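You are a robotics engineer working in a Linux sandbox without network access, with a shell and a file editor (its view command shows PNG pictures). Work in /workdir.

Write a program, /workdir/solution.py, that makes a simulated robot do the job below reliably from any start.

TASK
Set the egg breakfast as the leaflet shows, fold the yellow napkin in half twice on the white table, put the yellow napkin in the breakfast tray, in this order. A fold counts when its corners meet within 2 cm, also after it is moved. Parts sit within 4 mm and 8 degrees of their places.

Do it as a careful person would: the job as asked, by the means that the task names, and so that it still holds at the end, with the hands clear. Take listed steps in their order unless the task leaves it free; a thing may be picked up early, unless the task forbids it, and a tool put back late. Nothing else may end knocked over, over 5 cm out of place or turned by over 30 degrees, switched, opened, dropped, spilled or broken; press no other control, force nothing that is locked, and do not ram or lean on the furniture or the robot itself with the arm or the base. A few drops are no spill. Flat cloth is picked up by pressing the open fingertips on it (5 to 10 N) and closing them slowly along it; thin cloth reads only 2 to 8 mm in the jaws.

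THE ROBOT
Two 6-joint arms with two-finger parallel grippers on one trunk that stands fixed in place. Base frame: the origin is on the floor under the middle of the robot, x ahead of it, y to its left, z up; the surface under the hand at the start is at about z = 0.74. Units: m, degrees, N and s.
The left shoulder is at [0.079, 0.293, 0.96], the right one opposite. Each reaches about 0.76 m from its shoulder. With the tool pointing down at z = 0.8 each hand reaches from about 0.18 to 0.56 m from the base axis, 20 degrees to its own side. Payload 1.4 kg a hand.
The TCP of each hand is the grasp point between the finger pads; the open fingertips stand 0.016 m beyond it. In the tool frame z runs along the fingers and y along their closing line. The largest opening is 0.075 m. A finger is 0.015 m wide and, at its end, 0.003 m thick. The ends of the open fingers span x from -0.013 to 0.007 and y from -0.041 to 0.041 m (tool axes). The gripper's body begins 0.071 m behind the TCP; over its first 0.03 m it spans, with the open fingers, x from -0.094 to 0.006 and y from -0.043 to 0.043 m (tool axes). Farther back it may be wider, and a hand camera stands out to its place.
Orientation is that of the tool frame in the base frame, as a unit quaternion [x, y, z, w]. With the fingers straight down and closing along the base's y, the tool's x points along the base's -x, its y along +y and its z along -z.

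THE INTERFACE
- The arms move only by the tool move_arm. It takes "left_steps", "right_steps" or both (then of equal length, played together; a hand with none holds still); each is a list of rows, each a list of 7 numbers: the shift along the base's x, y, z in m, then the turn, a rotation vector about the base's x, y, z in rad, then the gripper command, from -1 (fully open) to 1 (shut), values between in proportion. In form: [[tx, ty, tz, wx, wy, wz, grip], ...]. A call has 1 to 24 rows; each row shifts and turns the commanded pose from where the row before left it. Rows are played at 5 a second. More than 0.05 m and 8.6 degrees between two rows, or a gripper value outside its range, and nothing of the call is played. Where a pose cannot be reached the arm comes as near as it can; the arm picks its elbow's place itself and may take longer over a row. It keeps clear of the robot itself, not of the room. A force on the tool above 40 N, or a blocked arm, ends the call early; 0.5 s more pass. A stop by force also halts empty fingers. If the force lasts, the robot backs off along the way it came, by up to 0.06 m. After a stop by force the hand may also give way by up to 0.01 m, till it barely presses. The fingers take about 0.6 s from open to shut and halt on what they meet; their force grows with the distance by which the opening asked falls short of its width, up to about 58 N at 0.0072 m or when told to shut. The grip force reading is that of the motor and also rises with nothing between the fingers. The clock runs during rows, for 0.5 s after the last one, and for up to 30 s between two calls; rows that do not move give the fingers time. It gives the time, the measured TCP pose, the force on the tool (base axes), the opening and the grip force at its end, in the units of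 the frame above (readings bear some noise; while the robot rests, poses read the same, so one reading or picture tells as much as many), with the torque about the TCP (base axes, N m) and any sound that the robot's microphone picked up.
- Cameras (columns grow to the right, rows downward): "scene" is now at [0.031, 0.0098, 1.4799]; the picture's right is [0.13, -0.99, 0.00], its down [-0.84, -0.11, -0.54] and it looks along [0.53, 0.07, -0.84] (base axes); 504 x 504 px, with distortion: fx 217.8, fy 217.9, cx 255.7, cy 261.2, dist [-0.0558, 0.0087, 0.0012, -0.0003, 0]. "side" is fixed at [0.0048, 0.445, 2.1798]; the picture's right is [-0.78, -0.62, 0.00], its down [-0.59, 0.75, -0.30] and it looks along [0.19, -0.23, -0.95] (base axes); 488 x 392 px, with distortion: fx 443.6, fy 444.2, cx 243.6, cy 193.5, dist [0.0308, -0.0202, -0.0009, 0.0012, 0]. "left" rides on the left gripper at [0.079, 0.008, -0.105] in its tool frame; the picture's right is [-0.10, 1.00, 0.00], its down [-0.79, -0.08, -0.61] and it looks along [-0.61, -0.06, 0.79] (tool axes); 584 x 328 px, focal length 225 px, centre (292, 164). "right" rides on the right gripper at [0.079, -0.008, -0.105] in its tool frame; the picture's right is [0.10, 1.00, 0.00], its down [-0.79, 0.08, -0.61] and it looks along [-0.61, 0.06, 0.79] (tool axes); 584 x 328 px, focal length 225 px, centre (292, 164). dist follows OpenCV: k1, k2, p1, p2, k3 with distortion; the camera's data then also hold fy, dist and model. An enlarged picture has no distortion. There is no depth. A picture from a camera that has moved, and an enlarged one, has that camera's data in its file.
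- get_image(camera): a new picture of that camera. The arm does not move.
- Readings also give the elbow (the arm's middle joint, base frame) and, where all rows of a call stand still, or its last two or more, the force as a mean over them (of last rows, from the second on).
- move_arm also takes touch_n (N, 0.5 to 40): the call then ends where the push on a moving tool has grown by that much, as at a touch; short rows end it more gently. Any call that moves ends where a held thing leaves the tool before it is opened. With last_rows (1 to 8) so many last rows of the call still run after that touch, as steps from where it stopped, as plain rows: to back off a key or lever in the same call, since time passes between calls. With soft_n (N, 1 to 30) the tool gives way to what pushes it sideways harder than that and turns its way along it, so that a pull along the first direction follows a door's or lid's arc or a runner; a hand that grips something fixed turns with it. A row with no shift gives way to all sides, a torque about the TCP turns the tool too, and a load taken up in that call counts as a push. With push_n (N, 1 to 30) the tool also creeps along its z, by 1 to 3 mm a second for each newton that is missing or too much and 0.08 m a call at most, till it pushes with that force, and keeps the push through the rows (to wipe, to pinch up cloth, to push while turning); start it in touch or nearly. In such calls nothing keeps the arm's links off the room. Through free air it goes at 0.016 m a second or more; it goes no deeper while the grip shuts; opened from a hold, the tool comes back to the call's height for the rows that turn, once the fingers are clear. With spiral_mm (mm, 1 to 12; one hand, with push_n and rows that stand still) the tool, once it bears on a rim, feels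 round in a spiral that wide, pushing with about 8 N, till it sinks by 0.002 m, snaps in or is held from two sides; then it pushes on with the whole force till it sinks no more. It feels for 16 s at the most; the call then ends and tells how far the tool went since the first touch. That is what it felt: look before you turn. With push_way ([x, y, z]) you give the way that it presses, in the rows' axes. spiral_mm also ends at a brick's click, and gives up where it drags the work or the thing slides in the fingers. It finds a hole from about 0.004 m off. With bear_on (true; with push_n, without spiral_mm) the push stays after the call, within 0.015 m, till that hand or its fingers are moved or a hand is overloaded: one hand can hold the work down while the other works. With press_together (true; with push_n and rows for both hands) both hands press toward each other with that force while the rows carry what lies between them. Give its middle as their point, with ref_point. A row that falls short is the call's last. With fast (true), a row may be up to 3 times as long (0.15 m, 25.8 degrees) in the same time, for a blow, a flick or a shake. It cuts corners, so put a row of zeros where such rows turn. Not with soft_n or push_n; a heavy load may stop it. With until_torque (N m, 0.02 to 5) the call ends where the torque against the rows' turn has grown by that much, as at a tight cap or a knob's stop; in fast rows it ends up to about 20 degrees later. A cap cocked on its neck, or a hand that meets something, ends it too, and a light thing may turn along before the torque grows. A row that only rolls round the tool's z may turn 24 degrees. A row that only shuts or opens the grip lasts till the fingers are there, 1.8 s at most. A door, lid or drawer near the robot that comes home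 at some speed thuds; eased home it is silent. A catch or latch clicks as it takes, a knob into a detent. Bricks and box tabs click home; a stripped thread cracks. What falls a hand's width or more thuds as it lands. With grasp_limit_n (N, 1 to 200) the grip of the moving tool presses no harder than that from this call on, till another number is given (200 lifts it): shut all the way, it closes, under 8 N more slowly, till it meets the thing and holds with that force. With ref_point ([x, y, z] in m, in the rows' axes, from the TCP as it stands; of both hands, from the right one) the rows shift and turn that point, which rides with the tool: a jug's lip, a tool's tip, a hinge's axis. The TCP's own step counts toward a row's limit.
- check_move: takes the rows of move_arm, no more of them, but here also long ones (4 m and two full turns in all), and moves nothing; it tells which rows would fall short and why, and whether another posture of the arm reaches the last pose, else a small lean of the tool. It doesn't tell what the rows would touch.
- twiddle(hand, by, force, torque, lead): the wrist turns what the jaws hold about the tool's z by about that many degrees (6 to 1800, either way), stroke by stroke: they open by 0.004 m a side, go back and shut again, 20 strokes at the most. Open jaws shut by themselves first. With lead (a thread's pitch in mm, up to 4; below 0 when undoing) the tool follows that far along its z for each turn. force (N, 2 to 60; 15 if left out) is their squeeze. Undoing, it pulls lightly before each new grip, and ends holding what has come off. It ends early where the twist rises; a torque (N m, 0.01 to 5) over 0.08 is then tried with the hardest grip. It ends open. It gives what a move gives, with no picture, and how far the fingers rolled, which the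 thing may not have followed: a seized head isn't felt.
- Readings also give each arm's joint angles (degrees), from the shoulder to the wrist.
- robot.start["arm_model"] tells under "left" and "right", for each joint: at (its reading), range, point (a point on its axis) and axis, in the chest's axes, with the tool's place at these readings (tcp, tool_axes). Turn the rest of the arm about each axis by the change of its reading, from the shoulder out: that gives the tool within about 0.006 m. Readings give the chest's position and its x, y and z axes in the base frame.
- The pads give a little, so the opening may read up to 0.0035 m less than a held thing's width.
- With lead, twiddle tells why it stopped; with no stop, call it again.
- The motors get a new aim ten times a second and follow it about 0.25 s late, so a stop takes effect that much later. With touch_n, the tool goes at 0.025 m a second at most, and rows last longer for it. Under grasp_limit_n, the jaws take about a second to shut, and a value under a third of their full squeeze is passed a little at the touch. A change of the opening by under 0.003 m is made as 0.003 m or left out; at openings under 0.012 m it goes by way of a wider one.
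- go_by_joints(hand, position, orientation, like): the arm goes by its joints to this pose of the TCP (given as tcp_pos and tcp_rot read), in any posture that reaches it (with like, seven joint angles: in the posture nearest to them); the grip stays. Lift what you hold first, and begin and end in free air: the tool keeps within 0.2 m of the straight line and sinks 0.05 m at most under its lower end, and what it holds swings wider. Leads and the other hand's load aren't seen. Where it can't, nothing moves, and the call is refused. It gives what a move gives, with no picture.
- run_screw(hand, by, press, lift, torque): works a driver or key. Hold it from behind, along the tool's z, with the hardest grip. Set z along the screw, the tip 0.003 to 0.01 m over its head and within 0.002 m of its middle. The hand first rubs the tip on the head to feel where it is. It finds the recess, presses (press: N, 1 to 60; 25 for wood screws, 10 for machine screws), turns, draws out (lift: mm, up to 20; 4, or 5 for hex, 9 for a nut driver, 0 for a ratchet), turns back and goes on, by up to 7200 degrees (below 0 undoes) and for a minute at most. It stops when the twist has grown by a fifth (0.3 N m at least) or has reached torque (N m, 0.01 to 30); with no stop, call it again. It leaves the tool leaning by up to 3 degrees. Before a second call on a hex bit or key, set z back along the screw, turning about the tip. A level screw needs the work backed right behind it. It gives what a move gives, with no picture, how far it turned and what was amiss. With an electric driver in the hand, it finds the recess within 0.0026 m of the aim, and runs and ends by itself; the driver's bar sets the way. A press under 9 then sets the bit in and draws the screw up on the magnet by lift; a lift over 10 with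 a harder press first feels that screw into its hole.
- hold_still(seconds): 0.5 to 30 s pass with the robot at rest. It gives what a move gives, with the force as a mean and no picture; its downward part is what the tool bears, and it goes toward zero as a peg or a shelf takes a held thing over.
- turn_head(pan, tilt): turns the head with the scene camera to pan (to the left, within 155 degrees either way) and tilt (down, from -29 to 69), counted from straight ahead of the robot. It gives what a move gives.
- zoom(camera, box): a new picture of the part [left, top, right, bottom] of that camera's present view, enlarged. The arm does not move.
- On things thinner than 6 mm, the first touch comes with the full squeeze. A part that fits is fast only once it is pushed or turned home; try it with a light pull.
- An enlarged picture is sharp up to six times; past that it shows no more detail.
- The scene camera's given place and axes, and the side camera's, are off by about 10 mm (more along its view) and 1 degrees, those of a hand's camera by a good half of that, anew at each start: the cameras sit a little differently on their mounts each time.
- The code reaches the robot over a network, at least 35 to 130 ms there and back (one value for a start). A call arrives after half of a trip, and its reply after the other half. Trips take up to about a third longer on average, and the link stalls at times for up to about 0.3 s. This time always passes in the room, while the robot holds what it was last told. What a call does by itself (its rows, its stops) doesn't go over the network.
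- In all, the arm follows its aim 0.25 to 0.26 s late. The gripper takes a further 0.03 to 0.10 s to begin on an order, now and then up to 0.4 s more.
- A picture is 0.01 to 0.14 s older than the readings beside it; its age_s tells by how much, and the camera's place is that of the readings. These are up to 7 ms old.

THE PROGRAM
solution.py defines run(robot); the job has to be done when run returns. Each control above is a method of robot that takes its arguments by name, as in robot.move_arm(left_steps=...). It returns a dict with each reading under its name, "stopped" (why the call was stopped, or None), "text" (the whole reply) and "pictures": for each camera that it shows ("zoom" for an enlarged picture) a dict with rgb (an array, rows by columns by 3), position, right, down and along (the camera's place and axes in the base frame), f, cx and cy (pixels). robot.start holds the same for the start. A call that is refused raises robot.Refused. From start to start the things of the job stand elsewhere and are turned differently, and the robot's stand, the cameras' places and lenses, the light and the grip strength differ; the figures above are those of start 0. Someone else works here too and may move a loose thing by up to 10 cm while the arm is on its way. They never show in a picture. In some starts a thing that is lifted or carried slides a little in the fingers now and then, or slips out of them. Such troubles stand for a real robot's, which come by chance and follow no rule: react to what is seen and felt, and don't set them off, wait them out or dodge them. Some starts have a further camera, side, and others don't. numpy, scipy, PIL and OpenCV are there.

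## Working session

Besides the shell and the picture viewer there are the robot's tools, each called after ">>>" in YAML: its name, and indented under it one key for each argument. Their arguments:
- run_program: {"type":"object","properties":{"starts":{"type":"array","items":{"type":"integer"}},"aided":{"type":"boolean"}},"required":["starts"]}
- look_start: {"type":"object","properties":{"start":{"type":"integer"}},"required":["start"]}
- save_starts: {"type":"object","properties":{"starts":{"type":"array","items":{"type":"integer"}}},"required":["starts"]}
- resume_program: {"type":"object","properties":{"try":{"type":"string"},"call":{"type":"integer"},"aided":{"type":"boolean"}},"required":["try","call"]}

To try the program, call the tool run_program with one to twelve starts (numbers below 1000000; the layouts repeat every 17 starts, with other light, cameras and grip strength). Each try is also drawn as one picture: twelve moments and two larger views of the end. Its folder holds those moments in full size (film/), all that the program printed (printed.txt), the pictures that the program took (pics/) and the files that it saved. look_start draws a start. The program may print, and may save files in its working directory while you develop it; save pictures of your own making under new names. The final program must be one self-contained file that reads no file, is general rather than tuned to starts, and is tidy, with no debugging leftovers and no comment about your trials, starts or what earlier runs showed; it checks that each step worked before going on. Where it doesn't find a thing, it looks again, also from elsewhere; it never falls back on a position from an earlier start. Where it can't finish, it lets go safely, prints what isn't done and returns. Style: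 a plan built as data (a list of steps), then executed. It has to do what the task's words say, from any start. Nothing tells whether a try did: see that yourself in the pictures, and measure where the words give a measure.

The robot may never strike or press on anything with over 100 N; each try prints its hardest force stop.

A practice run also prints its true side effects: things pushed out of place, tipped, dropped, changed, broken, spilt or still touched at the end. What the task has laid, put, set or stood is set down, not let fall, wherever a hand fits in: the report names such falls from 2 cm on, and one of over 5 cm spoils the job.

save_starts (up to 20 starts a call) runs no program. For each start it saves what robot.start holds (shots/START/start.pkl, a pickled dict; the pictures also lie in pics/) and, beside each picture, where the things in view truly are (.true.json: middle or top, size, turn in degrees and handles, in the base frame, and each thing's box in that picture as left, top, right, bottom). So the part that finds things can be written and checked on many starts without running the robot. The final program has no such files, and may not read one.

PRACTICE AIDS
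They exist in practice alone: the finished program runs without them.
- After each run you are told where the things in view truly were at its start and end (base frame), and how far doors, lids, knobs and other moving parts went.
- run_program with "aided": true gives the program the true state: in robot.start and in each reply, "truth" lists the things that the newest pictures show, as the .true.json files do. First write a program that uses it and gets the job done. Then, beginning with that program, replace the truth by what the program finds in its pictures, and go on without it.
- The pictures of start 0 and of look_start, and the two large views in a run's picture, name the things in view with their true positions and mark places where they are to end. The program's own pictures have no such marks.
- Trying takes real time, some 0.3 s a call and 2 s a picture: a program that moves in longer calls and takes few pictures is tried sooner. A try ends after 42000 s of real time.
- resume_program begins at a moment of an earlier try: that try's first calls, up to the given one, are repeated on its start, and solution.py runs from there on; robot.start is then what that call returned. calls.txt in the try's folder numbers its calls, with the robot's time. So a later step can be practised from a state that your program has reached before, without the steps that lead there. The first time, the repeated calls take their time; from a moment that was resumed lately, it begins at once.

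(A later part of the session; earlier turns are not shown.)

```bash
cd /workdir; cat src/x_face.py src/x_two.py src/e17.py; cat tmp/fake.py
```

```text
def flat(h,p,cam=-1,roll=0): return pointing(h*DEG,(90-p)*DEG)@rot((cam*90+roll)*DEG*Z)
def put(P,R,spot): return pose(np.asarray(P,float)-R@spot,R)
END=np.array([1,0,16])*MM
def solve(c,a,P,R,give,opening=4*MM,spot=END,start=None,other=None,also=(),room=8*MM):
    """give: sd (deg) of turns about the wished tool axes"""
    give=np.array(give)*DEG; P=np.asarray(P,float)
    def parts(T,o=opening): return a.margin(T),a.guard(T),c.clearance(a,T,o,touching=True),c.apart({a:T,**(other or {})},o)
    def cost(x):
        T=put(P,R@rot(x),spot); v=((x/give)**2).sum()
        for U,o in [(T,opening)]+[f(T) for f in also]:
            m,g,k,p=parts(U,o)
            v+=(max(0,7*DEG-m)/(1.5*DEG))**2+(max(0,12*MM-g)/(3*MM))**2+(max(0,room-k)/(2*MM))**2+(max(0,35*MM-p)/(8*MM))**2
        return v
    x=min([np.zeros(3)]+([] if start is None else [rotvec(R.T@start[:3,:3])]),key=cost); best=cost(x); step=12*DEG
    ways=np.vstack([np.eye(3),-np.eye(3)]+[[[s,t,0],[s,0,t],[0,s,t]] for s in(.7,-.7) for t in(.7,-.7)])
    while step>1*DEG:
        for k,d in enumerate(ways):
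            v=cost(x+step*d)
            if v<best-1e-3: x,best=x+step*d,v; ways=np.roll(ways,-k,0); break
        else: step/=2
    T=put(P,R@rot(x),spot); m,g,k,p=parts(T); z=T[:3,2]
    a.why=f'[{a.side[0]} h{heading(z)/DEG:.0f} p{-np.arcsin(z[2])/DEG:.0f} x{(x/DEG).round().astype(int).tolist()} m{m/DEG:.0f} g{g*1e3:.0f} c{k*1e3:.0f} a{p*1e3:.0f} J{best:.0f}]'
    return T
def along(keys,speed,spot=END):
    """keys: {arm:[T...]} starting at the present pose"""
    P={a:np.array([apply(T,spot) for T in k]) for a,k in keys.items()}
    d=np.max([[max(norm(P[a][i+1]-P[a][i]),.14*norm(rotvec(k[i+1]@inv(k[i])))) for i in range(len(k)-1)] for a,k in keys.items()],axis=0)
    s=np.r_[0,np.cumsum(d+1e-6)]; e=np.interp(eased(s[-1],speed)*s[-1],s,np.arange(len(s))); out={}
    for a,k in keys.items():
        out[a]=[]
        for u in e:
            i=min(int(u),len(k)-2); f=u-i; out[a].append(put(P[a][i]+f*(P[a][i+1]-P[a][i]),blend(k[i],k[i+1],f)[:3,:3],spot))
    return out
def follow(c,keys,speed=.08,label=None,rest=0,openings=None):
    paths=along({a:[a.target]+k for a,k in keys.items()},speed)
    m=min(a.margin(T) for a,P in paths.items() for T in P); g=min(a.guard(T) for a,P in paths.items() for T in P)
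    r=c.body.move(paths,openings,free=False,rest=rest)
    if label: c.body.robot.say(label,f'm{m/DEG:.0f} g{g*1e3:.0f}',[(st(a),mm(a.pose[:3,3]-paths[a][-1][:3,3]).round().astype(int).tolist(),getattr(a,'why','')) for a in paths])
    if r['stopped']: raise Trouble('stopped')
def down(T): return -np.sign(T[2,1])*T[:3,1]      # towards the lower finger
def jaw(T,opening): return shifted(T,-down(T)*opening/2)   # same lower finger, opened
def shut_on(c,a,T,rows=7):
    os_=np.linspace(a.opening,0,rows+1)[1:]
    c.body.move({a:[jaw(T,o) for o in os_]},{a:np.r_[a.opening,os_]},rest=3,free=False)
def rub(c,a,p,q,yaw,force=4):
    body=c.body; R=pointing(yaw); by=np.r_[(q-p)[:2],0]
    T=solve(c,a,np.r_[p[:2],TABLE],R,(15,15,60),also=[lambda T:(shifted(T,by),4*MM),lambda T:(shifted(T,by+.06*Z),4*MM),lambda T:(shifted(T,.05*Z),4*MM)],room=12*MM); why=a.why
    c.travel({a:shifted(T,.05*Z)},{a:0.}); low=shifted(T,.016*Z); body.move({a:a.line(low,.07)},rest=1); body.settle({a:low},1.*MM,2)
    T=shifted(T,getattr(a,'touch',0)*Z); press(body,{a:T},force); s0=st(a); p0=a.pose[:3,3]
    a.touch=apply(a.pose,END)[2]-TABLE; T=shifted(T,(a.pose[2,3]-T[2,3])*Z)
    U=shifted(T,by); a.push=-force*Z+.5*force*unit(by); body.play({a:[a.aim_at(P) for P in a.line(U,.045,start=T)+[U,U]]})
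    body.robot.say('slid',why,s0,st(a),'touch',mm(a.touch),'wanted',mm(by[:2]),'got',mm((a.pose[:3,3]-p0)[:2]))
    a.push=np.zeros(3); U=shifted(T,np.r_[(a.pose[:3,3]-T[:3,3])[:2],0]); body.move({a:[shifted(U,z*Z) for z in (.001,.004,.01,.025,.045,.06)]},free=False)
def edge_grip(c,a,x,h=-60,look=True):
    t=getattr(a,'touch',0); at=lambda out,z:np.array([x,c.left+out*MM,TABLE+t+z*MM])
    T=solve(c,a,at(5,4),flat(h,25),(15,25,10),also=[lambda T:(jaw(shifted(T,[0,.045,-.042]),OPEN),OPEN),lambda T:(jaw(shifted(T,[0,.045,.026]),OPEN),OPEN)]); why=a.why
    K=lambda out,z:jaw(put(at(out,z),T[:3,:3],END),OPEN)
    c.travel({a:K(50,30)},{a:OPEN}); c.body.move(along({a:[a.target,K(50,-38)]},.08),rest=1); c.body.settle({a:K(50,-38)},1.5*MM,2)
    if look: eyes(c,[a],0)
    follow(c,{a:[K(14,-38),K(8,-18),K(5,4)]},.05,'scooped')
    if look: eyes(c,[a],0)
    shut_on(c,a,T); c.body.robot.say('edge grip',why,st(a))
    if look: eyes(c,[a],0)
    return T
def gather(c,a,M,h,to,force=7,lift=0):
    body=c.body; k=stance(c,{a:np.r_[M[:2],TABLE,h,0,0]},OPEN,True); T=hand(k[a]); above=stance(c,moved(k,.06*Z),OPEN)
    c.travel(poses(above),{a:OPEN}); low=moved(k,.016*Z); body.move(through([above,low],.07),rest=1); body.settle(poses(low),1.5*MM,2)
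    press(body,{a:T},4); a.touch=a.pose[2,3]-T[2,3]; T=shifted(T,a.touch*Z); s0=st(a)
    unload(body,{a:T},3*MM); press(body,{a:T},force); close(body,[a],to); body.robot.say('gathered',s0,st(a),'tilt',round(k[a][4]/DEG),'guard',mm(a.guard(T)))
    c.belief.look(a,tips(c,a)); a.push=np.zeros(3)
    body.move({a:[shifted(T,z*Z) for z in (.002,.005,.008)]},free=False); body.grip(a,max(to+.015,.045))
    follow(c,{a:[shifted(T,.05*Z),shifted(hand(above[a]),.02*Z)]},.08)
def enter(c,a,P,h,depth=.025,opening=.06,back=.045):
    P=np.r_[P[:2],TABLE+a.touch+.003]; way=level(h*DEG)
    T=solve(c,a,P+depth*way,flat(h,25,1),(10,20,10),also=[lambda T:(jaw(shifted(T,-back*way),opening),opening),lambda T:(jaw(shifted(T,.05*Z-back*way),opening),opening)],room=6*MM); why=a.why
    S=jaw(shifted(T,-back*way),opening); c.travel({a:shifted(S,.05*Z)},{a:opening}); c.body.move({a:a.line(shifted(S,.003*Z),.06)},rest=1); c.body.settle({a:shifted(S,.002*Z)},1.2*MM,2)
    eyes(c,[a],0); c.shots('before entry')
    follow(c,{a:[jaw(T,opening)]},.035,'entered'); eyes(c,[a],0)
    shut_on(c,a,shifted(T,.006*Z),6); c.body.robot.say('tunnel grip',why,st(a)); eyes(c,[a],0)
def hfold(c,heads,width,tails,x0,y0):
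    L,R=c.body.arms; robot=c.body.robot; last={a:a.target for a in (L,R)}; tail=np.mean(list(tails.values()))
    def keys(W,by={}):
        out={L:[],R:[]}
        for x,z,flip,*mix in W:
            for a in (L,R):
                P=np.array([x,y0+a.sign*width/2,TABLE+a.touch+z])+(tails[a]-tail)*(rot(flip*DEG*Y)@X)*(1 if flip>60 else [1,1,flip/60])+by.get(a,0)
                if mix: P[:2]=P[:2]*mix[0]+(1-mix[0])*P0[a][:2]
                last[a]=solve(c,a,P,flat(heads[a],30-flip/9,-a.sign,-a.sign*flip*.7),(15,20,35),start=last[a],other={b:last[b] for b in last if b is not a}); out[a].append(last[a])
        return out
    P0={a:apply(a.target,END) for a in (L,R)}; hang=.36-tail
    follow(c,keys([(x0+.03,.05,15,.15),(x0+.05,.12,50,.6),(x0+.05,.2,70,1),(x0+.02,hang+.02,80)]),.09,'hung',rest=3); c.shots('hung')
    follow(c,keys([(x0+.02,hang+.003,80),(x0+.075,hang-.035,90),(x0+.14,hang-.1,90),(x0+.21,hang-.175,90)]),.07,'laid half'); c.shots('laid half')
    K=corners(robot); xe=(K[0,0]+K[1,0])/2+tail if not FAKE else x0+tail
    follow(c,keys([(xe+.1,.115,55),(xe+.04,.06,25),(xe+.005,.028,5)]),.07,'came back'); c.shots('came back')
    K=corners(robot); by={a:np.clip(np.r_[(K[i]-K[j])[:2],0],-.03,.03) for a,i,j in ((L,1,2),(R,0,3))}
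    follow(c,keys([(xe+.005,.012,0)],by),.04,'placed',rest=1); c.shots('placed'); eyes(c,[L,R],0)
    T={a:a.target for a in (L,R)}; c.body.move({a:[jaw(T[a],o) for o in (.008,.016,.016)] for a in T},{a:[.016] for a in T},free=False)
    out={a:-unit(T[a][:3,2]*[1,1,0]) for a in T}
    follow(c,{a:[solve(c,a,apply(jaw(T[a],.016),END)+by,T[a][:3,:3],(15,15,15),.016) for by in (.035*out[a]+.012*Z,.05*out[a]+.06*Z)] for a in T},.05,'let go'); c.park(L,R); c.shots('fold 1')
def prepare(robot,sides=('left','right')):
    c=setup(robot,sides); virtual(c); top=robot.truth['white table'][0]['top']; c.near,c.left=top[0]-.34,top[1]+.7
    view=box(c.near-.02,c.near+.44,c.left-.44,c.left+.06,TABLE,TABLE+.05)
    def shots(label): c.belief.look(None,view); robot.say('   ',label,k3(robot),offs(corners(robot)),robot.truth['yellow napkin'][0].get('top_z'))
    c.shots=shots; return c
FAKE=False
class Board:
    def distance(s,p): return np.maximum(outside(p,[-.21,-.0965,0],[.21,.0965,.265]),(-(p[:,1]+.0965)+.27*p[:,2])*.96)
def leaflet(c):
    robot=c.body.robot; t=robot.truth.get('leaflet')
    c.things.append(Thing(Board(),true_pose(t[0]) if t else pose([c.near+.53,c.left-.47,TABLE],rot(-90*DEG*Z))))
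def axes_of(Q): return unit(flatv(Q[1]-Q[0]+Q[2]-Q[3])),unit(flatv(Q[3]-Q[0]+Q[2]-Q[1]))
def plan2(c,Q,goal,turn,spots):
    centre=Q.mean(0); g=np.linspace(.05,.95,10); pts=np.array([Q[0]+s*(Q[1]-Q[0])+t*(Q[3]-Q[0]) for s in g for t in g]); gy=np.linalg.norm(pts-centre,axis=1).mean(); best=None
    s=np.linspace(0,1,25)[:,None]
    for p in spots:
      for bulge in (0,-.08,.08,-.16,.16):
        w=turn
        for _ in range(2):
            q=goal+rot(w*Z)@(p-Q[0]); path=p+s*(q-p)+4*s*(1-s)*bulge*np.cross(q-p,Z); ws=trail(centre,gy,path); w=ws[-1]
        J=((w-turn)/(4*DEG))**2+(bulge/.12)**2+(max(0,path[:,1].max()-c.left+.015)/.002)**2+(max(0,max(c.near+.02,.265)-path[:,0].min())/.005)**2+(max(0,.07-(p-centre)@unit(q-p))/.05)**2+(max(0,np.linalg.norm(path-[.06,.3,TABLE],axis=1).max()-.5)/.04)**2
        if best is None or J<best[0]: best=J,path,w,bulge
    return best
def haul(c,a,path,force=8):
    body=c.body; by=flatv(path[-1]-path[0]); path=np.c_[path[:,:2],np.full(len(path),TABLE)]; n=len(path)-1; up=lambda z:[lambda T:(shifted(T,z*Z),4*MM)]
    A=solve(c,a,path[0],pointing(heading(path[n//2]-a.base)),(25,15,60),also=up(.06),room=12*MM); why=a.why
    B=solve(c,a,path[-1],A[:3,:3],(15,15,15),also=up(.06),room=12*MM); why+=a.why
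    A=solve(c,a,path[0],B[:3,:3],(15,15,15),also=up(.06),room=12*MM)
    c.travel({a:shifted(A,.06*Z)},{a:0.}); low=shifted(A,.022*Z); body.move({a:a.line(low,.07)},rest=1); body.settle({a:low},1.*MM,2)
    press(body,{a:shifted(A,getattr(a,'touch',0)*Z)},force); s0=st(a); p0=apply(a.pose,END); a.touch=p0[2]-TABLE
    d=np.r_[0,np.cumsum(np.linalg.norm(np.diff(path,axis=0),axis=1))]; u=eased(d[-1],.06); pts=np.array([np.interp(u*d[-1],d,k) for k in path.T]).T; aims=[]; last=path[0]
    for p,s in zip(pts,u):
        a.push=-force*Z+.35*force*unit(flatv(p-last)); last=p; aims.append(a.aim_at(put(p+a.touch*Z,blend(A,B,s)[:3,:3],END)))
    body.play({a:aims+aims[-1:]*2}); p1=apply(a.pose,END); a.touch=p1[2]-TABLE
    body.robot.say('dragged',why,s0,st(a),'touch',mm(a.touch),'wanted',mm(by[:2]),'got',mm((p1-p0)[:2]))
    a.push=np.zeros(3); body.move({a:[put(p1+z*Z,B[:3,:3],END) for z in (.001,.004,.01,.025,.045,.06)]},free=False)
def shift(c,a,Q,goal,way):
    Q=np.c_[Q[:,:2],np.full(4,TABLE)]; e,f=axes_of(Q); turn=wrap(way*DEG-heading(f)); W,H=norm(Q[1]-Q[0]),norm(Q[3]-Q[0])
    spots=[Q[0]+s*e+t*f for s in np.arange(.035,W-.03,.025) for t in np.arange(.035,H-.03,.025)]
    J,path,w,b=plan2(c,Q,np.r_[goal[:2],TABLE],turn,spots)
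    c.body.robot.say('plan',f'J{J:.1f} turn {turn/DEG:.0f} {w/DEG:.0f} bulge {b}',mm(path[0]-Q[0]),mm(path[0]),mm(path[-1])); haul(c,a,path)
    return apply(pose(path[-1],rot(w*Z))@pose(-path[0]),Q)
def hold(a,K,e,f,out):
    """notes how the hand holds corner K; out: 1 at the right corner, -1 at the left"""
    G=apply(a.pose,END); a.inset,a.tail=out*(K-G)@e,(G-K)@f; a.flat=rot(-heading(f)*Z)@a.target[:3,:3]
def take2(c,a,corner,bisector,depth=.032):
    t=a.touch-1.5*MM; h=np.clip(bisector,-65,-48); way=level((h+bisector)/2*DEG); depth=min(depth,(corner[1]-c.left-.002)/-way[1]); tip=np.r_[(corner+depth*way)[:2],TABLE+t+3*MM]
    T=solve(c,a,tip,flat(h,27),(15,25,10),also=[lambda T,z=z:(jaw(shifted(T,z*Z-.055*unit(flatv(T[:3,2]))),.06),.06) for z in (-.025,.03)]); why=a.why
    back=-unit(flatv(T[:3,2])); K=lambda out,z:jaw(shifted(T,out*MM*back+z*MM*Z),.06)
    c.travel({a:K(55,30)},{a:.06}); c.body.move(along({a:[a.target,K(55,-25)]},.08),rest=1); c.body.settle({a:K(55,-25)},1.5*MM,1)
    follow(c,{a:[K(24,-25),K(17,-8),K(8,3),K(0,5)]},.05,'scooped')
    T=shifted(T,5*MM*Z); shut_on(c,a,T,5); c.body.robot.say('taken',why,st(a),'tip-corner',mm(apply(a.pose,END)-corner)); eyes(c,[a],0)
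    if a.gap<.3*MM or a.gap>12*MM: raise Trouble('no grip')
def raise_edge(c,a,by,H,turn):
    G=apply(a.target,END); R=a.target[:3,:3]; last=a.target; keys=[]
    for s,h in ((.06,.25),(.4,.65),(1,1)):
        last=solve(c,a,G+s*by+h*H*Z,rot(h*turn)@R,(20,20,25),start=last); keys.append(last)
    follow(c,{a:keys},.08,'raised',rest=1)
def trace(c,a,where,e,f,entry,depth,pitch,slant,opening=.06,inset=.024):
    """e: along the edge towards the corner"""
    body=c.body; robot=body.robot; K=np.r_[where()[:2],TABLE+.003]; h=heading(f)/DEG-a.sign*slant; S=K-entry*e-.008*f; best=None
    for cam in (-a.sign,a.sign):
        T=solve(c,a,S,flat(h,pitch,cam),(10,10,8),opening,also=[lambda T,b=b:(jaw(shifted(T,b),opening),opening) for b in (0*Z,.05*Z-.02*f,(depth+.008)*f,(depth+.008)*f+(entry-inset)*e)],room=8*MM); J=float(a.why.split('J')[1][:-1])+(6 if cam==a.sign else 0)
        if best is None or J<best[0]: best=J,T,a.why+f'cam{cam}'
        if J<6: break
    _,T,why=best; at=lambda P:jaw(put(P,T[:3,:3],END),opening)
    c.travel({a:at(S+.05*Z-.02*f)},{a:opening}); low=at(S+.02*Z-.004*f); body.move({a:a.line(low,.07)},rest=1); body.settle({a:low},1.*MM,2)
    press(body,{a:at(S+(getattr(a,'touch',0)-.004)*Z)},3); dz=a.pose[2,3]-at(S)[2,3]; s0=st(a); a.touch=dz+.0005; a.push=np.zeros(3); S=S+(dz+.002)*Z
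    body.move({a:[at(S+.002*Z),at(S+.002*Z),at(S)]},free=False); eyes(c,[a],0); c.shots('before entry')
    P=S+(depth+.008)*f+.008*e; follow(c,{a:[at(P)]},.04,'entered'); eyes(c,[a],0)
    K=where(); P=np.r_[(K-(inset+.022)*e+depth*f)[:2],S[2]]; follow(c,{a:[at(P)]},.04,'traced'); eyes(c,[a],0); c.shots('traced')
    K=where(); P=P+np.clip((K-P)@e-inset,0,.045)*e+.003*Z; follow(c,{a:[at(P)]},.04); eyes(c,[a],0); K=where()
    shut_on(c,a,put(P+.003*Z,T[:3,:3],END),5); robot.say('trace grip',why,s0,'dz',mm(dz),st(a),'corner-tip',mm(K-apply(a.pose,END)),'now',mm(where()-apply(a.pose,END))); eyes(c,[a],0)
    if a.gap<.3*MM or a.gap>12*MM: raise Trouble('no grip')
    D=np.r_[(where()-apply(a.pose,END))[:2],0]; D*=norm(where()-apply(a.pose,END))/norm(D)
    return apply(a.pose,END)+D*(not FAKE)+FAKE*(inset*e-depth*f)
def hfold2(c,span,length,O,way,lower,upper,slack=.004,tip=.45,over=0.):
    L,R=c.body.arms; robot=c.body.robot; last={a:a.target for a in (L,R)}; tail=(L.tail+R.tail)/2; f=level(way*DEG); n=np.cross(Z,f); half={a:span/2-a.inset-slack/2 for a in (L,R)}
    robot.say('holds',[(mm(a.inset),mm(a.tail)) for a in (L,R)]); P0={a:apply(a.target,END) for a in (L,R)}; R0={a:a.target for a in (L,R)}
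    def keys(W,by={}):
        out={L:[],R:[]}
        for s,z,flip,*mix in W:
            P={a:np.r_[O[:2],TABLE+a.touch+z]+s*f+a.sign*half[a]*n+(a.tail-tail)*(rot(flip*DEG*n)@f*[1,1,-1])+by.get(a,0) for a in (L,R)}
            W_={a:rot(way*DEG*Z)@rot(flip*tip*DEG*Y*(abs(a.flat[2,1])>.4))@a.flat for a in (L,R)}
            if mix:
                m=mix[0]; P={a:np.r_[(m*P[a]+(1-m)*P0[a])[:2],max(P[a][2],P0[a][2])] for a in P}; W_={a:blend(R0[a],pose(rotation=W_[a]),m)[:3,:3] for a in P}
                d=P[L]-P[R]; extra=norm(d)-half[L]-half[R]+.006
                if extra>0: P[L]=P[L]-extra/2*unit(d); P[R]=P[R]+extra/2*unit(d)
            for a in (L,R):
                last[a]=solve(c,a,P[a],W_[a],(15,20,25),start=last[a],other={b:last[b] for b in last if b is not a}); out[a].append(last[a])
        return out
    hang=length-tail; h=length/2
    follow(c,keys([(.03,.05,15,.1),(.04,.13,50,.35),(.04,.23,70,.7),(.02,hang+.025,80)]),.10,'hung',rest=3); c.shots('hung')
    follow(c,keys([(.012,hang+.002,80),(.065,hang-.035,90),(.13,hang-.1,90),(h+.03+over,h-tail+.008-over,90)]),.08,'laid half'); c.shots('laid half'); eyes(c,[L,R],0)
    s=tail+(0 if FAKE else np.clip((np.mean(list(lower().values()),axis=0)-np.r_[O[:2],TABLE])@f,-.06,.06))
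    follow(c,keys([(s+.1,.115,55),(s+.04,.062,25),(s+.012,.035,5)]),.07,'came back'); c.shots('came back'); eyes(c,[L,R],0)
    by={a:np.clip(flatv(lower()[a]-upper()[a]),-.035,.035)*(not FAKE) for a in (L,R)}; robot.say('by',[mm(v[:2]) for v in by.values()])
    follow(c,keys([(s+.012,.016,0),(s+.012,.009,0)],by),.04,'placed',rest=1); c.shots('placed'); eyes(c,[L,R],0)
    T={a:a.target for a in (L,R)}; side={a:abs(T[a][2,1])>.4 for a in T}; wide={a:.016 if side[a] else .024 for a in T}; J=lambda a,o:jaw(T[a],o*side[a])
    c.body.move({a:[J(a,o) for o in (.008,.016,.016)] for a in T},{a:[wide[a]] for a in T},free=False)
    out={a:-unit(T[a][:3,2]*[1,1,0]) if side[a] else .5*Z for a in T}
    follow(c,{a:[solve(c,a,apply(J(a,.016),END)+by,T[a][:3,:3],(15,15,15),.016) for by in (.032*out[a]+.008*Z,.045*out[a]+.06*Z)] for a in T},.05,'let go'); c.park(L,R)
def nip(c,a,M,e,opening,force=6):
    body=c.body; best=None; M=np.r_[M[:2],TABLE]
    for s in (1,-1):
      for tilt in range(-45,46,5):
        R0=rot(tilt*DEG*e)@pointing(heading(e)+s*np.pi/2); T=put(M,R0,np.array([-2,0,16])*MM); T=shifted(T,(TABLE-apply(T,np.array([[-10,0,16],[6,0,16]])*MM)[:,2].min())*Z); J=(tilt/12)**2
        for U in (T,shifted(T,.06*Z)): J+=(max(0,7*DEG-a.margin(U))/(1.5*DEG))**2+(max(0,14*MM-a.guard(U))/(3*MM))**2+(max(0,8*MM-c.clearance(a,U,opening,touching=True))/(2*MM))**2
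        if best is None or J<best[0]: best=J,T,tilt
    J,T,tilt=best; c.travel({a:shifted(T,.06*Z)},{a:opening}); low=shifted(T,.035*Z); body.move({a:a.line(low,.07)},rest=1); body.settle({a:low},1.*MM,2); eyes(c,[a],0)
    press(body,{a:shifted(T,a.touch*Z)},force); a.touch=a.pose[2,3]-T[2,3]; s0=st(a); eyes(c,[a],0); close(body,[a],0); a.push=np.zeros(3); T=shifted(T,a.touch*Z)
    body.move({a:[shifted(T,z*Z) for z in (.002,.006,.01)]},free=False); body.robot.say('nipped',f'tilt {tilt} J{J:.0f}',s0,st(a)); eyes(c,[a],0)
    if a.gap<.3*MM: raise Trouble('no nip')
@recorded
def run(robot):
    n=[1,3,4,5,6,7,8,9,10,13,14,16].index(layout(robot))
    (de,df,H),entry=[((.105,.085,.2),.115),((.06,.05,.15),.15),((.13,.10,.22),.10)][n%3 if n not in (1,10) else 0]; depth,pitch=[(.028,40),(.034,35)][n//3%2]; slant=[40,30][n%2]; wide=[.045,.06][n//2%2]
    robot.say('variant',de,df,H,entry,depth,pitch,slant,wide); c=prepare(robot); leaflet(c); L,R=c.body.arms; now=lambda:corners(robot)
    Q=shift(c,L,now()[[2,3,0,1]],np.array([max(.335 if c.left>.38 else .345,min(now()[2,0],.36)),c.left+.03]),4); c.shots('brought')
    if not FAKE: Q=now()[[2,3,0,1]]
    e,f=axes_of(Q); take2(c,L,Q[0],heading(e+f)/DEG); hold(L,Q[0] if FAKE else now()[2],e,f,-1)
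    raise_edge(c,L,de*e+df*f,H,30*DEG*np.cross(Z,unit(e+f))); c.shots('raised')
    if not FAKE: f=unit(flatv(now()[0]-now()[3])); e=np.cross(f,Z)
    hold(R,trace(c,R,lambda:Q[1] if FAKE else now()[3],e,f,entry,depth,pitch,slant),e,f,1)
    O=np.array([.35,c.left-.19]); hfold2(c,.353,.36,O,-6,lambda:{L:now()[1],R:now()[0]},lambda:{L:now()[2],R:now()[3]}); c.shots('FOLD 1'); K=now()
    if FAKE: K=np.r_[O,TABLE]+np.array([[0,-.176,0],[0,.176,0],[0,.176,0],[0,-.176,0]])@rot(-6*DEG*Z).T
    if max(norm(K[1]-K[2]),norm(K[0]-K[3]))>.05: return
    def strip(K):
        A,B=K[[0,3]].mean(0),K[[1,2]].mean(0); w=.174*np.cross(unit(flatv(B-A)),Z); return np.array([A,A+w,B+w,B])
    Q=shift(c,L,strip(K),np.array([.365,c.left-.225]),35); c.park(L); c.shots('turned')
    if not FAKE: Q=strip(now())
    e,f=axes_of(Q); M=Q[1]+.016*f+(.012-wide/2)*e; nip(c,R,M,e,wide); R.inset,R.tail,R.flat=wide/2-.002,.016,rot(-heading(f)*Z)@R.target[:3,:3]; c.shots('nipped')
    raise_edge(c,R,-.012*e+.025*f,.085,15*DEG*np.cross(Z,unit(f-e))); c.shots('raised')
    hold(L,trace(c,L,lambda:Q[0] if FAKE else now()[[0,3]].mean(0),-e,f,.075,.026,40,45),e,f,-1)
    hfold2(c,.174,.353,np.array([.345,min(c.left-.11,.27)]),0,lambda:{L:now()[[1,2]].mean(0),R:now()[[1,2]].mean(0)},lambda:{L:now()[[0,3]].mean(0),R:now()[[0,3]].mean(0)}); c.shots('FOLD 2')
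# dry run with a fake robot: ideal kinematics, no pictures
import sys
exec(open('src/off.py').read()); exec(open('src/dev.py').read()); exec(open('src/x_cloth.py').read()); exec(open('src/x_face.py').read()); exec(open('src/x_cone.py').read()); exec(open('src/x_two.py').read()); exec(open(sys.argv[1]).read())
import os
class Fake:
    class Refused(Exception): pass
    def __init__(s,i):
        s.start=pickle.load(open(f'shots/{i}/start.pkl','rb')); tr=json.load(open(f'shots/{i}/pics/000_scene.true.json')); s.start['truth']=tr if isinstance(tr,list) else tr['things']
        s.T={a:pose(s.start[a+'_tcp_pos'],Rotation.from_quat(s.start[a+'_tcp_rot']).as_matrix()) for a in ('left','right')}; s.t=0
    def move_arm(s,left_steps=(),right_steps=(),**k):
        r=dict(stopped=None,text='')
        for a,rows in (('left',left_steps),('right',right_steps)):
            for w in rows: s.T[a]=nudge(np.array(w[:6]),s.T[a][:3,3])@s.T[a]
            r.update({a+'_tcp_pos':s.T[a][:3,3],a+'_tcp_rot':Rotation.from_matrix(s.T[a][:3,:3]).as_quat(),a+'_finger_gap':.002,a+'_wrist_force':[0,0,0],a+'_gripper_force':0})
        s.t+=.2*max(len(left_steps),len(right_steps))+.5; r['t']=s.t
        return r
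def setup(robot,sides):
    c=Cell(robot); c.belief.put_tray(true_pose(robot.truth['breakfast tray'][0])); c.park(*c.body.arms); return c
def shot(*a): pass
Arm.give=lambda s,q:np.zeros(6)
Belief.look=lambda *a:None
FAKE=True
Arm.learn=lambda s,b:None
Arm.FRICTION=Arm.FRICTION*1e-3
for i in map(int,sys.argv[2:]):
    f=Fake(i); os.chdir('tmp'); run(f); os.chdir('..'); print(i,open('tmp/log.txt').read()[-int(os.environ.get('N',300)):])
```

```bash
cd /workdir; cat src/x_cloth.py src/x_cone.py
```

```text
VIEWS=[(0,10,0,.42),(35,10,-15,.38),(-30,25,10,.34)]
def setup(robot,sides):
    c=Cell(robot); body=c.body; b=c.belief
    T=true_pose(robot.truth['breakfast tray'][0]); b.put_tray(T); c.park(*body.arms)
    p=b.look(None,apply(T,box(-.145,.145,-.2,.2,0,.02)))
    b.put_tray(T,1*MM,.4*DEG)
    f=b.see_tray(None,[p],30*MM)
    for a in body.arms[::-1]:
        if a.side in sides:
            c.calibrate(a,VIEWS)
            if a.side=='right': c.park(a)
    return c
def corners(robot): return np.array(robot.truth['yellow napkin'][0]['own_corners'])
def shot(c,label='',around=None):
    robot=c.body.robot; K=corners(robot); y=c.belief.tray[1,3]
    c.belief.look(None,box(.2,.68,y+.08,y+.56) if around is None else around)
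    t=robot.truth['yellow napkin'][0]
    robot.say(label,mm(corners(robot)).astype(int).tolist(),t.get('top_z'),t.get('lies_open'))
def st(arm): return f'z{mm(arm.pose[2,3]-TABLE)} F{arm.force[2]} g{mm(arm.gap)}'
def pairs(K): return 'd01 %d d23 %d d03 %d d12 %d'%tuple(1000*norm(K[i,:2]-K[j,:2]) for i,j in ((0,1),(2,3),(0,3),(1,2)))
def level(h): return np.array([np.cos(h),np.sin(h),0])
def virtual(c):
    for (x,r),sh in zip(TRAY.RINGS,(CUP,SALT,PEPPER,CUP)):
        T=c.belief.tray@pose([x,TRAY.RING_Y,TRAY.FLOOR]); c.things.append(Thing(sh,T))
        if sh is CUP: c.things.append(Thing(BROWN_EGG,shifted(T,.019*Z)))
def hand(k):
    R=pointing(*k[3:]); return pose(k[:3]-R@np.array([np.clip(k[4]/.3,0,1)*6*MM,0,16*MM]),R)
def poses(ks): return {a:hand(k) for a,k in ks.items()}
def stance(c,wish,opening,flat=False,start=None):
    arms=list(wish)
    def make(x): return {a:np.r_[wish[a][:4],x[2*i:2*i+2]] for i,a in enumerate(arms)}
    x0=np.concatenate([wish[a][4:] for a in arms])
    def parts(x):
        Ts=poses(make(x))
        return min(a.margin(shifted(T,.02*Z*flat)) for a,T in Ts.items()),min(c.clearance(a,T,opening,touching=True) for a,T in Ts.items()),c.apart(Ts,opening)
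    def cost(x):
        Ts=poses(make(x)); v=((x-x0)**2).sum()/.5**2+(max(0,50*MM-c.apart(Ts,opening))/(10*MM))**2
        for a,T in Ts.items(): v+=(max(0,8*DEG-a.margin(shifted(T,.02*Z*flat)))/(2.5*DEG))**2+(max(0,12*MM-min(a.guard(T),c.clearance(a,T,opening,touching=True)))/(4*MM))**2
        return v
    x=x0.copy() if start is None else np.concatenate([start[a][4:] for a in arms]); best=cost(x); step=12*DEG
    ways=np.eye(len(x))[::2 if flat else 1]
    while step>1*DEG:
        for d in np.vstack([ways,-ways]):
            v=cost(x+step*d)
            if v<best-1e-4: x,best=x+step*d,v; break
        else: step/=2
    c.why=parts(x),best
    return make(x)
def route(c,first,wishes,opening=4*MM):
    ks=[first]; worst=np.ones(3)
    for w in wishes: ks.append(stance(c,w,opening,start=ks[-1])); worst=np.minimum(worst,c.why[0])
    c.worst=f'margin {worst[0]/DEG:.0f} clear {worst[1]*1000:.0f} apart {worst[2]*1000:.0f}'
    return ks
def through(ks,speed):
    keys={a:np.array([k[a] for k in ks]) for a in ks[0]}
    d=np.max([np.maximum(np.linalg.norm(np.diff(k[:,:3],axis=0),axis=1),.14*np.linalg.norm(np.diff(k[:,3:],axis=0),axis=1)) for k in keys.values()],axis=0)
    s=np.r_[0,np.cumsum(d+1e-6)]; e=eased(s[-1],speed)*s[-1]
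    return {a:[hand(r) for r in np.array([np.interp(e,s,c) for c in k.T]).T] for a,k in keys.items()}
def go(c,first,wishes,speed=.08,label='go',rest=0,opening=4*MM):
    ks=route(c,first,wishes,opening); paths=through(ks,speed)
    m=min(a.margin(T) for a,P in paths.items() for T in P)
    r=c.body.move(paths,free=False,rest=rest)
    c.body.robot.say(label,c.worst,f'{m/DEG:.0f}',[(st(a),mm(a.pose[:3,3]-paths[a][-1][:3,3]).round().astype(int).tolist(),(ks[-1][a][4:]/DEG).round().astype(int).tolist()) for a in paths])
    if r['stopped']: raise Trouble('stopped')
    return ks[-1]
def pair(c,M,z,h,half,tilts=(0,0),leans=(0,0)):
    return {a:np.r_[M[:2]+s*half*level(h)[:2],TABLE+z,h-np.pi*f,t,l*(1-2*f)] for a,s,t,l,f in zip(c.body.arms,(1,-1),tilts,leans,(half<.11,0))}
def moved(ks,by): return {a:k+np.r_[by,0,0,0] for a,k in ks.items()}
def press(body,Ts,force):
    aims={}
    for a,T in Ts.items():
        a.push=np.zeros(3); aims[a]=[a.aim_at(P) for P in a.line(T,.035)]
        for k in (.33,.66,1,1,1): a.push=-k*force*Z; aims[a].append(a.aim_at(T))
    return body.play(aims)
def unload(body,Ts,by):
    for a in Ts: a.push=np.zeros(3)
    body.move({a:[shifted(T,by*Z)]*2 for a,T in Ts.items()},free=False)
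def close(body,arms,to,step=7*MM):
    o=min(a.opening for a in arms); n=max(1,int(round(abs(o-to)/step)))+2*(to==0)
    body.play({a:[shifted(a.aim,(-1)**k*.0002*Y*(k<n-1)) for k in range(n)] for a in arms},{a:np.linspace(o,to,n+1-2*(to==0))[1:] for a in arms})
def pinch(c,ks,force=8,stages=(.055,),opening=OPEN,look=False):
    body=c.body; robot=body.robot; ks=stance(c,ks,opening,True); Ts=poses(ks); why=c.why
    above=stance(c,moved(ks,.06*Z),opening)
    c.travel(poses(above),{a:opening for a in ks})
    low=moved(ks,.016*Z); body.move(through([above,low],.07),rest=1); body.settle(poses(low),1.5*MM,2)
    rep=lambda n:robot.say(n,[(st(a),mm(a.pose[:2,3]-T[:2,3]).round().astype(int).tolist()) for a,T in Ts.items()])
    robot.say('stance',[round(k[4]/DEG) for k in ks.values()],mm(why[0][1:]),round(why[0][0]/DEG))
    press(body,Ts,4); rep('touched')
    Ts={a:shifted(T,(a.pose[2,3]-T[2,3])*Z) for a,T in Ts.items()}
    for to in (*stages,0):
        unload(body,Ts,4*MM); press(body,Ts,force); close(body,ks,to); rep(f'closed {to}')
        if look:
            for a in Ts: c.belief.look(a,apply(a.pose,box(-.03,.03,-.05,.05,-.01,.016)))
    for a in Ts: a.push=np.zeros(3); a.touch=Ts[a][2,3]-hand(ks[a])[2,3]
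    return {a:k+np.r_[0,0,a.touch,0,0,0] for a,k in ks.items()}
def let_go(c,k,way,by=.05):
    c.body.play({a:[a.aim]*2 for a in k},{a:[14*MM] for a in k})
    return go(c,k,[moved(k,by*way),moved(k,by*way+.04*Z),moved(k,by*way+.09*Z)],.06,'let go',opening=14*MM)
def lift_and_lay(c,k,end,h2,way,leans,shots,hang=.14,widen=0,drag=.03,floor=0.):
    L,R=c.body.arms; M=(k[L][:3]+k[R][:3])/2; e=k[L][:3]-k[R][:3]; h=heading(e); half=norm(e[:2])/2+widen
    dz=lambda w:{a:v+np.r_[0,0,a.touch,0,0,0] for a,v in w.items()}
    tilts=[k[a][4] for a in (L,R)]; s=-np.sign(way@level(h2+np.pi/2)); leans=s*np.array(leans)*DEG; top=hang+.015+floor
    S=end-(hang+drag)*way
    W=[pair(c,M,z,h,half,tilts) for z in (.04,.1,top)]+[pair(c,M+(S-M)*f,top,h+(h2-h)*f,half,tilts,leans*f) for f in np.linspace(0,1,7)[1:]]
    k=go(c,k,map(dz,W),label='lifted',rest=2); shots('lifted')
    W=[pair(c,S+(hang+.005)*f*way,top+(floor+.012-top)*f,h2,half,tilts,leans) for f in (.25,.5,.75,1)]+[pair(c,end,floor+.009,h2,half,tilts,leans)]
    k=go(c,k,map(dz,W),label='laid'); shots('laid')
    return k
def tips(c,a,r=.05): return apply(a.pose,box(-.03,.03,-r,r,-.02,.016))
def eyes(c,arms,r=.05):
    for a in arms: c.belief.look(a,tips(c,a,r) if r else None)
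def k3(robot): return mm(corners(robot)-[0,0,TABLE]).round().astype(int).tolist()
def offs(K): return ' '.join(f'{i}{j}:{mm(K[i]-K[j]).round().astype(int).tolist()}' for i,j in ((0,3),(1,2),(0,1),(3,2)) if norm(K[i]-K[j])<.12)
def slide(c,a,p,q,yaw,force=4):
    body=c.body; k={a:np.r_[p[:2],TABLE,yaw,0,0]}; k=stance(c,k,4*MM); above=stance(c,moved(k,.05*Z),4*MM,start=k)
    c.travel(poses(above),{a:0.}); low=moved(k,.014*Z); body.move(through([above,low],.07),rest=1); body.settle(poses(low),1.*MM,2)
    T=hand(k[a]); T=shifted(T,getattr(a,'touch',0)*Z); press(body,{a:T},force); s0=st(a); p0=a.pose[:3,3]
    U=shifted(T,np.r_[(q-p)[:2],0]); body.play({a:[a.aim_at(P) for P in a.line(U,.03,start=T)+[U,U]]})
    body.robot.say('slid',s0,st(a),'wanted',mm((q-p)[:2]),'got',mm((a.pose[:3,3]-p0)[:2]))
    a.push=np.zeros(3); U=shifted(T,np.r_[(a.pose[:3,3]-T[:3,3])[:2],0]); body.move({a:[shifted(U,z*Z) for z in (.003,.008,.02,.04,.06)]},free=False)
def flatv(v): return np.r_[v[:2],0]
def trail(centre,gyration,path):
    """centre and turn of a sheet that a fingertip draws along the path"""
    r=(path[0]-centre)[:2]; turn=0; out=[]
    for a,b in zip(path,path[1:]):
        u=(b-a)[:2]; w=(r[0]*u[1]-r[1]*u[0])/(gyration**2+r@r); turn+=w
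        r=np.array([r[0]*np.cos(w)-r[1]*np.sin(w),r[0]*np.sin(w)+r[1]*np.cos(w)]); out.append(turn)
    return np.array(out)
def plan_drag(c,Q,goal,turn,spots):
    """Q: outline, Q[0] the leading corner"""
    centre=Q.mean(0); g=np.linspace(.05,.95,10); pts=np.array([Q[0]+s*(Q[1]-Q[0])+t*(Q[3]-Q[0]) for s in g for t in g]); gy=np.linalg.norm(pts-centre,axis=1).mean(); best=None
    s=np.linspace(0,1,25)[:,None]
    for p in spots:
      for bulge in (0,-.08,.08,-.16,.16,-.24):
        w=turn
        for _ in range(2):
            q=goal+rot(w*Z)@(p-Q[0]); path=p+s*(q-p)+4*s*(1-s)*bulge*np.cross(q-p,Z); ws=trail(centre,gy,path); w=ws[-1]
        J=((w-turn)/(4*DEG))**2+(bulge/.12)**2+(max(0,path[:,1].max()-c.left+.013)/.002)**2+(max(0,max(c.near+.02,.265)-path[:,0].min())/.005)**2+(max(0,.06-(p-centre)@unit(q-p)*(norm(q-p)<.2)-.06*(norm(q-p)>=.2))/.03)**2+(max(0,np.linalg.norm(path-[.06,.3,TABLE],axis=1).max()-.48)/.02)**2
        if best is None or J<best[0]: best=J,path,w,bulge
    return best
def drag(c,a,path,force=8):
    body=c.body; by=flatv(path[-1]-path[0]); P=lambda T,i,z=0:(shifted(T,flatv(path[i]-path[0])+z*Z),4*MM)
    T=solve(c,a,np.r_[path[0][:2],TABLE],pointing(0),(15,15,90),also=[lambda T:P(T,-1),lambda T:P(T,12),lambda T:P(T,-1,.06),lambda T:P(T,0,.05)],room=12*MM); why=a.why
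    c.travel({a:shifted(T,.06*Z)},{a:0.}); low=shifted(T,.022*Z); body.move({a:a.line(low,.07)},rest=1); body.settle({a:low},1.*MM,2)
    T=shifted(T,getattr(a,'touch',0)*Z); press(body,{a:T},force); s0=st(a); p0=a.pose[:3,3]
    a.touch=apply(a.pose,END)[2]-TABLE; T=shifted(T,(a.pose[2,3]-T[2,3])*Z)
    d=np.r_[0,np.cumsum(np.linalg.norm(np.diff(path,axis=0),axis=1))]; e=eased(d[-1],.06)*d[-1]; pts=np.array([np.interp(e,d,k) for k in (path-path[0]).T]).T; aims=[]; last=np.zeros(3)
    for p in pts:
        a.push=-force*Z+.4*force*unit(flatv(p-last)); last=p; aims.append(a.aim_at(shifted(T,flatv(p))))
    mid=[]
    for part in np.array_split(np.array(aims+aims[-1:]*2),1+len(aims)//14):
        body.play({a:list(part)}); mid.append(st(a))
    body.robot.say('dragged',why,s0,mid,'touch',mm(a.touch),'wanted',mm(by[:2]),'got',mm((a.pose[:3,3]-p0)[:2]))
    a.touch=apply(a.pose,END)[2]-TABLE
    a.push=np.zeros(3); U=shifted(T,a.pose[:3,3]-T[:3,3]); body.move({a:[shifted(U,z*Z) for z in (.001,.004,.01,.025,.045,.06)]},free=False)
def outline(K,n):
    """the ideal outline after n folds, leading corner first, anticlockwise"""
    if n==0: return K[[2,3,0,1]]
    if n==1:
        S,F=K[[2,3]].mean(0),K[[0,1]].mean(0); w=.172*np.cross(Z,unit(flatv(F-S))); return np.array([S,F,F+w,S+w])
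def bring(c,a,Q,goal_x,edge_heading,n):
    Q=np.c_[Q[:,:2],np.full(4,TABLE)]; e,f=unit(Q[1]-Q[0]),unit(Q[3]-Q[0]); turn=wrap(edge_heading*DEG-heading(e))
    spots=[Q[0]+s*e+t*f for s in((.05,.08,.11,.14) if n==0 else (.045,.06,.08)) for t in(np.arange(.03,.32,.02) if n==0 else (.025,.04,.06))]
    J,path,w,b=plan_drag(c,Q,np.array([goal_x,c.left+.032,TABLE]),turn,spots)
    c.body.robot.say('plan',f'J{J:.1f} turn {turn/DEG:.0f} {w/DEG:.0f} bulge {b}',mm(path[0]-Q[0]),mm(path[0]),mm(path[-1])); drag(c,a,path)
    return apply(pose(path[-1],rot(w*Z))@pose(-path[0]),Q)
def take(c,a,corner,bisector,depth=.032):
    t=a.touch-1.5*MM; h=np.clip(bisector,-65,-45); way=level((h+bisector)/2*DEG); depth=min(depth,(corner[1]-c.left-.004)/-way[1]); tip=np.r_[(corner+depth*way)[:2],TABLE+t+3*MM]
    T=solve(c,a,tip,flat(h,25),(15,25,10),also=[lambda T:(jaw(shifted(T,[0,.045,-.028]),.06),.06),lambda T:(jaw(shifted(T,[0,.045,.026]),.06),.06)]); why=a.why
    back=-unit(flatv(T[:3,2])); K=lambda out,z:jaw(shifted(T,out*MM*back+z*MM*Z),.06)
    c.travel({a:K(50,30)},{a:.06}); c.body.move(along({a:[a.target,K(50,-25)]},.08),rest=1); c.body.settle({a:K(50,-25)},1.5*MM,2); eyes(c,[a],0)
    follow(c,{a:[K(15,-25),K(11,-8),K(5,2),K(0,4)]},.05,'scooped'); eyes(c,[a],0)
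    T=shifted(T,4*MM*Z); shut_on(c,a,T,5); c.body.robot.say('taken',why,st(a),'tip-corner',mm(apply(a.pose,END)-corner)); eyes(c,[a],0)
    if a.gap<.3*MM or a.gap>12*MM: raise Trouble('no grip')
    return T
def cone(c,a,A,target,beta,k,z1,alpha,slack,lead=1.3,speed=.09,looks=(6,9,11)):
    robot=c.body.robot; T0=a.target; G=apply(a.pose,END); B=target(); e=unit(flatv(A-B)); f=np.cross(e,Z); b=beta*DEG
    along_,inward=(A-G)@e,(G-A)@f; floor=TABLE+a.touch-1.5*MM; G=np.r_[G[:2],floor]
    R0=T0[:3,:3]; level0=flat(heading(R0[:,2])/DEG,0); R1=rot(alpha*DEG*f)@level0; last=T0; keys=[]
    end=lambda B:np.r_[(B+(along_+slack)*e+inward*f)[:2],floor]
    E=E0=end(B); robot.say('cone','along',mm(along_),'inward',mm(inward),'yaw',round(heading(f)/DEG))
    for i in range(1,13):
        ph=i*np.pi/12; u=i/12; M=(G+E0)/2; r=norm(G-E0)/2; rho=r*(1-k*np.sin(ph))
        p=M+rho*(np.sin(ph)*np.cos(b)*f+np.cos(ph)*e+np.sin(ph)*np.sin(b)*Z)+(E-E0)*(1 if i>10 else .6); p[2]=max(p[2],floor+z1)
        R=blend(pose(rotation=R0),pose(rotation=R1),min(1,u*lead))[:3,:3]
        last=solve(c,a,p,R,(15,25,20),start=last,room=10*MM); keys.append(last)
        if i in looks or i==12:
            follow(c,{a:keys},speed,f'arc {i}',rest=i==12); keys=[]; c.shots(f'arc {i}')
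            if i>8: eyes(c,[a],0); E=E0+np.clip(end(target())-E0,-.04,.04)*(not FAKE)
    return e
def let(c,a,way,opening=.022):
    T=a.target; c.body.grip(a,opening,2); eyes(c,[a],0); back=-T[:3,2]
    follow(c,{a:[solve(c,a,apply(T,END)+by,T[:3,:3],(15,15,15),opening) for by in (.02*back+.008*way,.04*back+.015*Z+.012*way,.05*back+.07*Z)]},.05,'let go',rest=2); eyes(c,[a],0)
def carry(c,a,corner,bisector,side=.172):
    robot=c.body.robot; tray=c.belief.tray; bed=apply(tray,[0,-.057,.006]); T0=a.target; G=apply(a.pose,END); inset=(G-corner)@level(bisector*DEG)
    h=min((wrap(heading(tray[:3,0])+(45+90*k)*DEG) for k in range(4)),key=lambda h:abs(h+45*DEG)); d=level(h); length=side*2**.5-inset
    bed=bed+(a.touch-1.5*MM)*Z; far=bed+side*.707*d; hh=heading(T0[:3,2])/DEG-bisector+h/DEG; last=T0; keys=[]
    def go(W,label,speed=.09):
        nonlocal last; keys=[]
        for P,p in W: last=solve(c,a,P,flat(hh,p),(15,25,15),start=last,room=12*MM); keys.append(last)
        follow(c,{a:keys},speed,label,rest=1); c.shots(label); eyes(c,[a],0)
    top=far-.05*d+(length+.03)*Z
    go([(G+.04*Z+.005*d,27),(G+.13*Z+.04*d,35),(G+(length+.03)*Z+.11*d,45)],'lifted')
    go([((G+.11*d)*[.5,.5,0]+top*[.5,.5,1],45),(top,45)],'over',.12)
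    go([(far-.055*d+(length-.03)*Z,45),(far-.1*d+(length-.075)*Z,45)],'touched',.07)
    go([(far-.17*d+.065*Z,45),(far-(length-.008)*d+.022*Z,55),(far-(length-.004)*d+.012*Z,65)],'laid',.07)
    let(c,a,-d*0)
    robot.say('bed',mm(bed),'stack wanted',mm(bed-side*.707*d))
```

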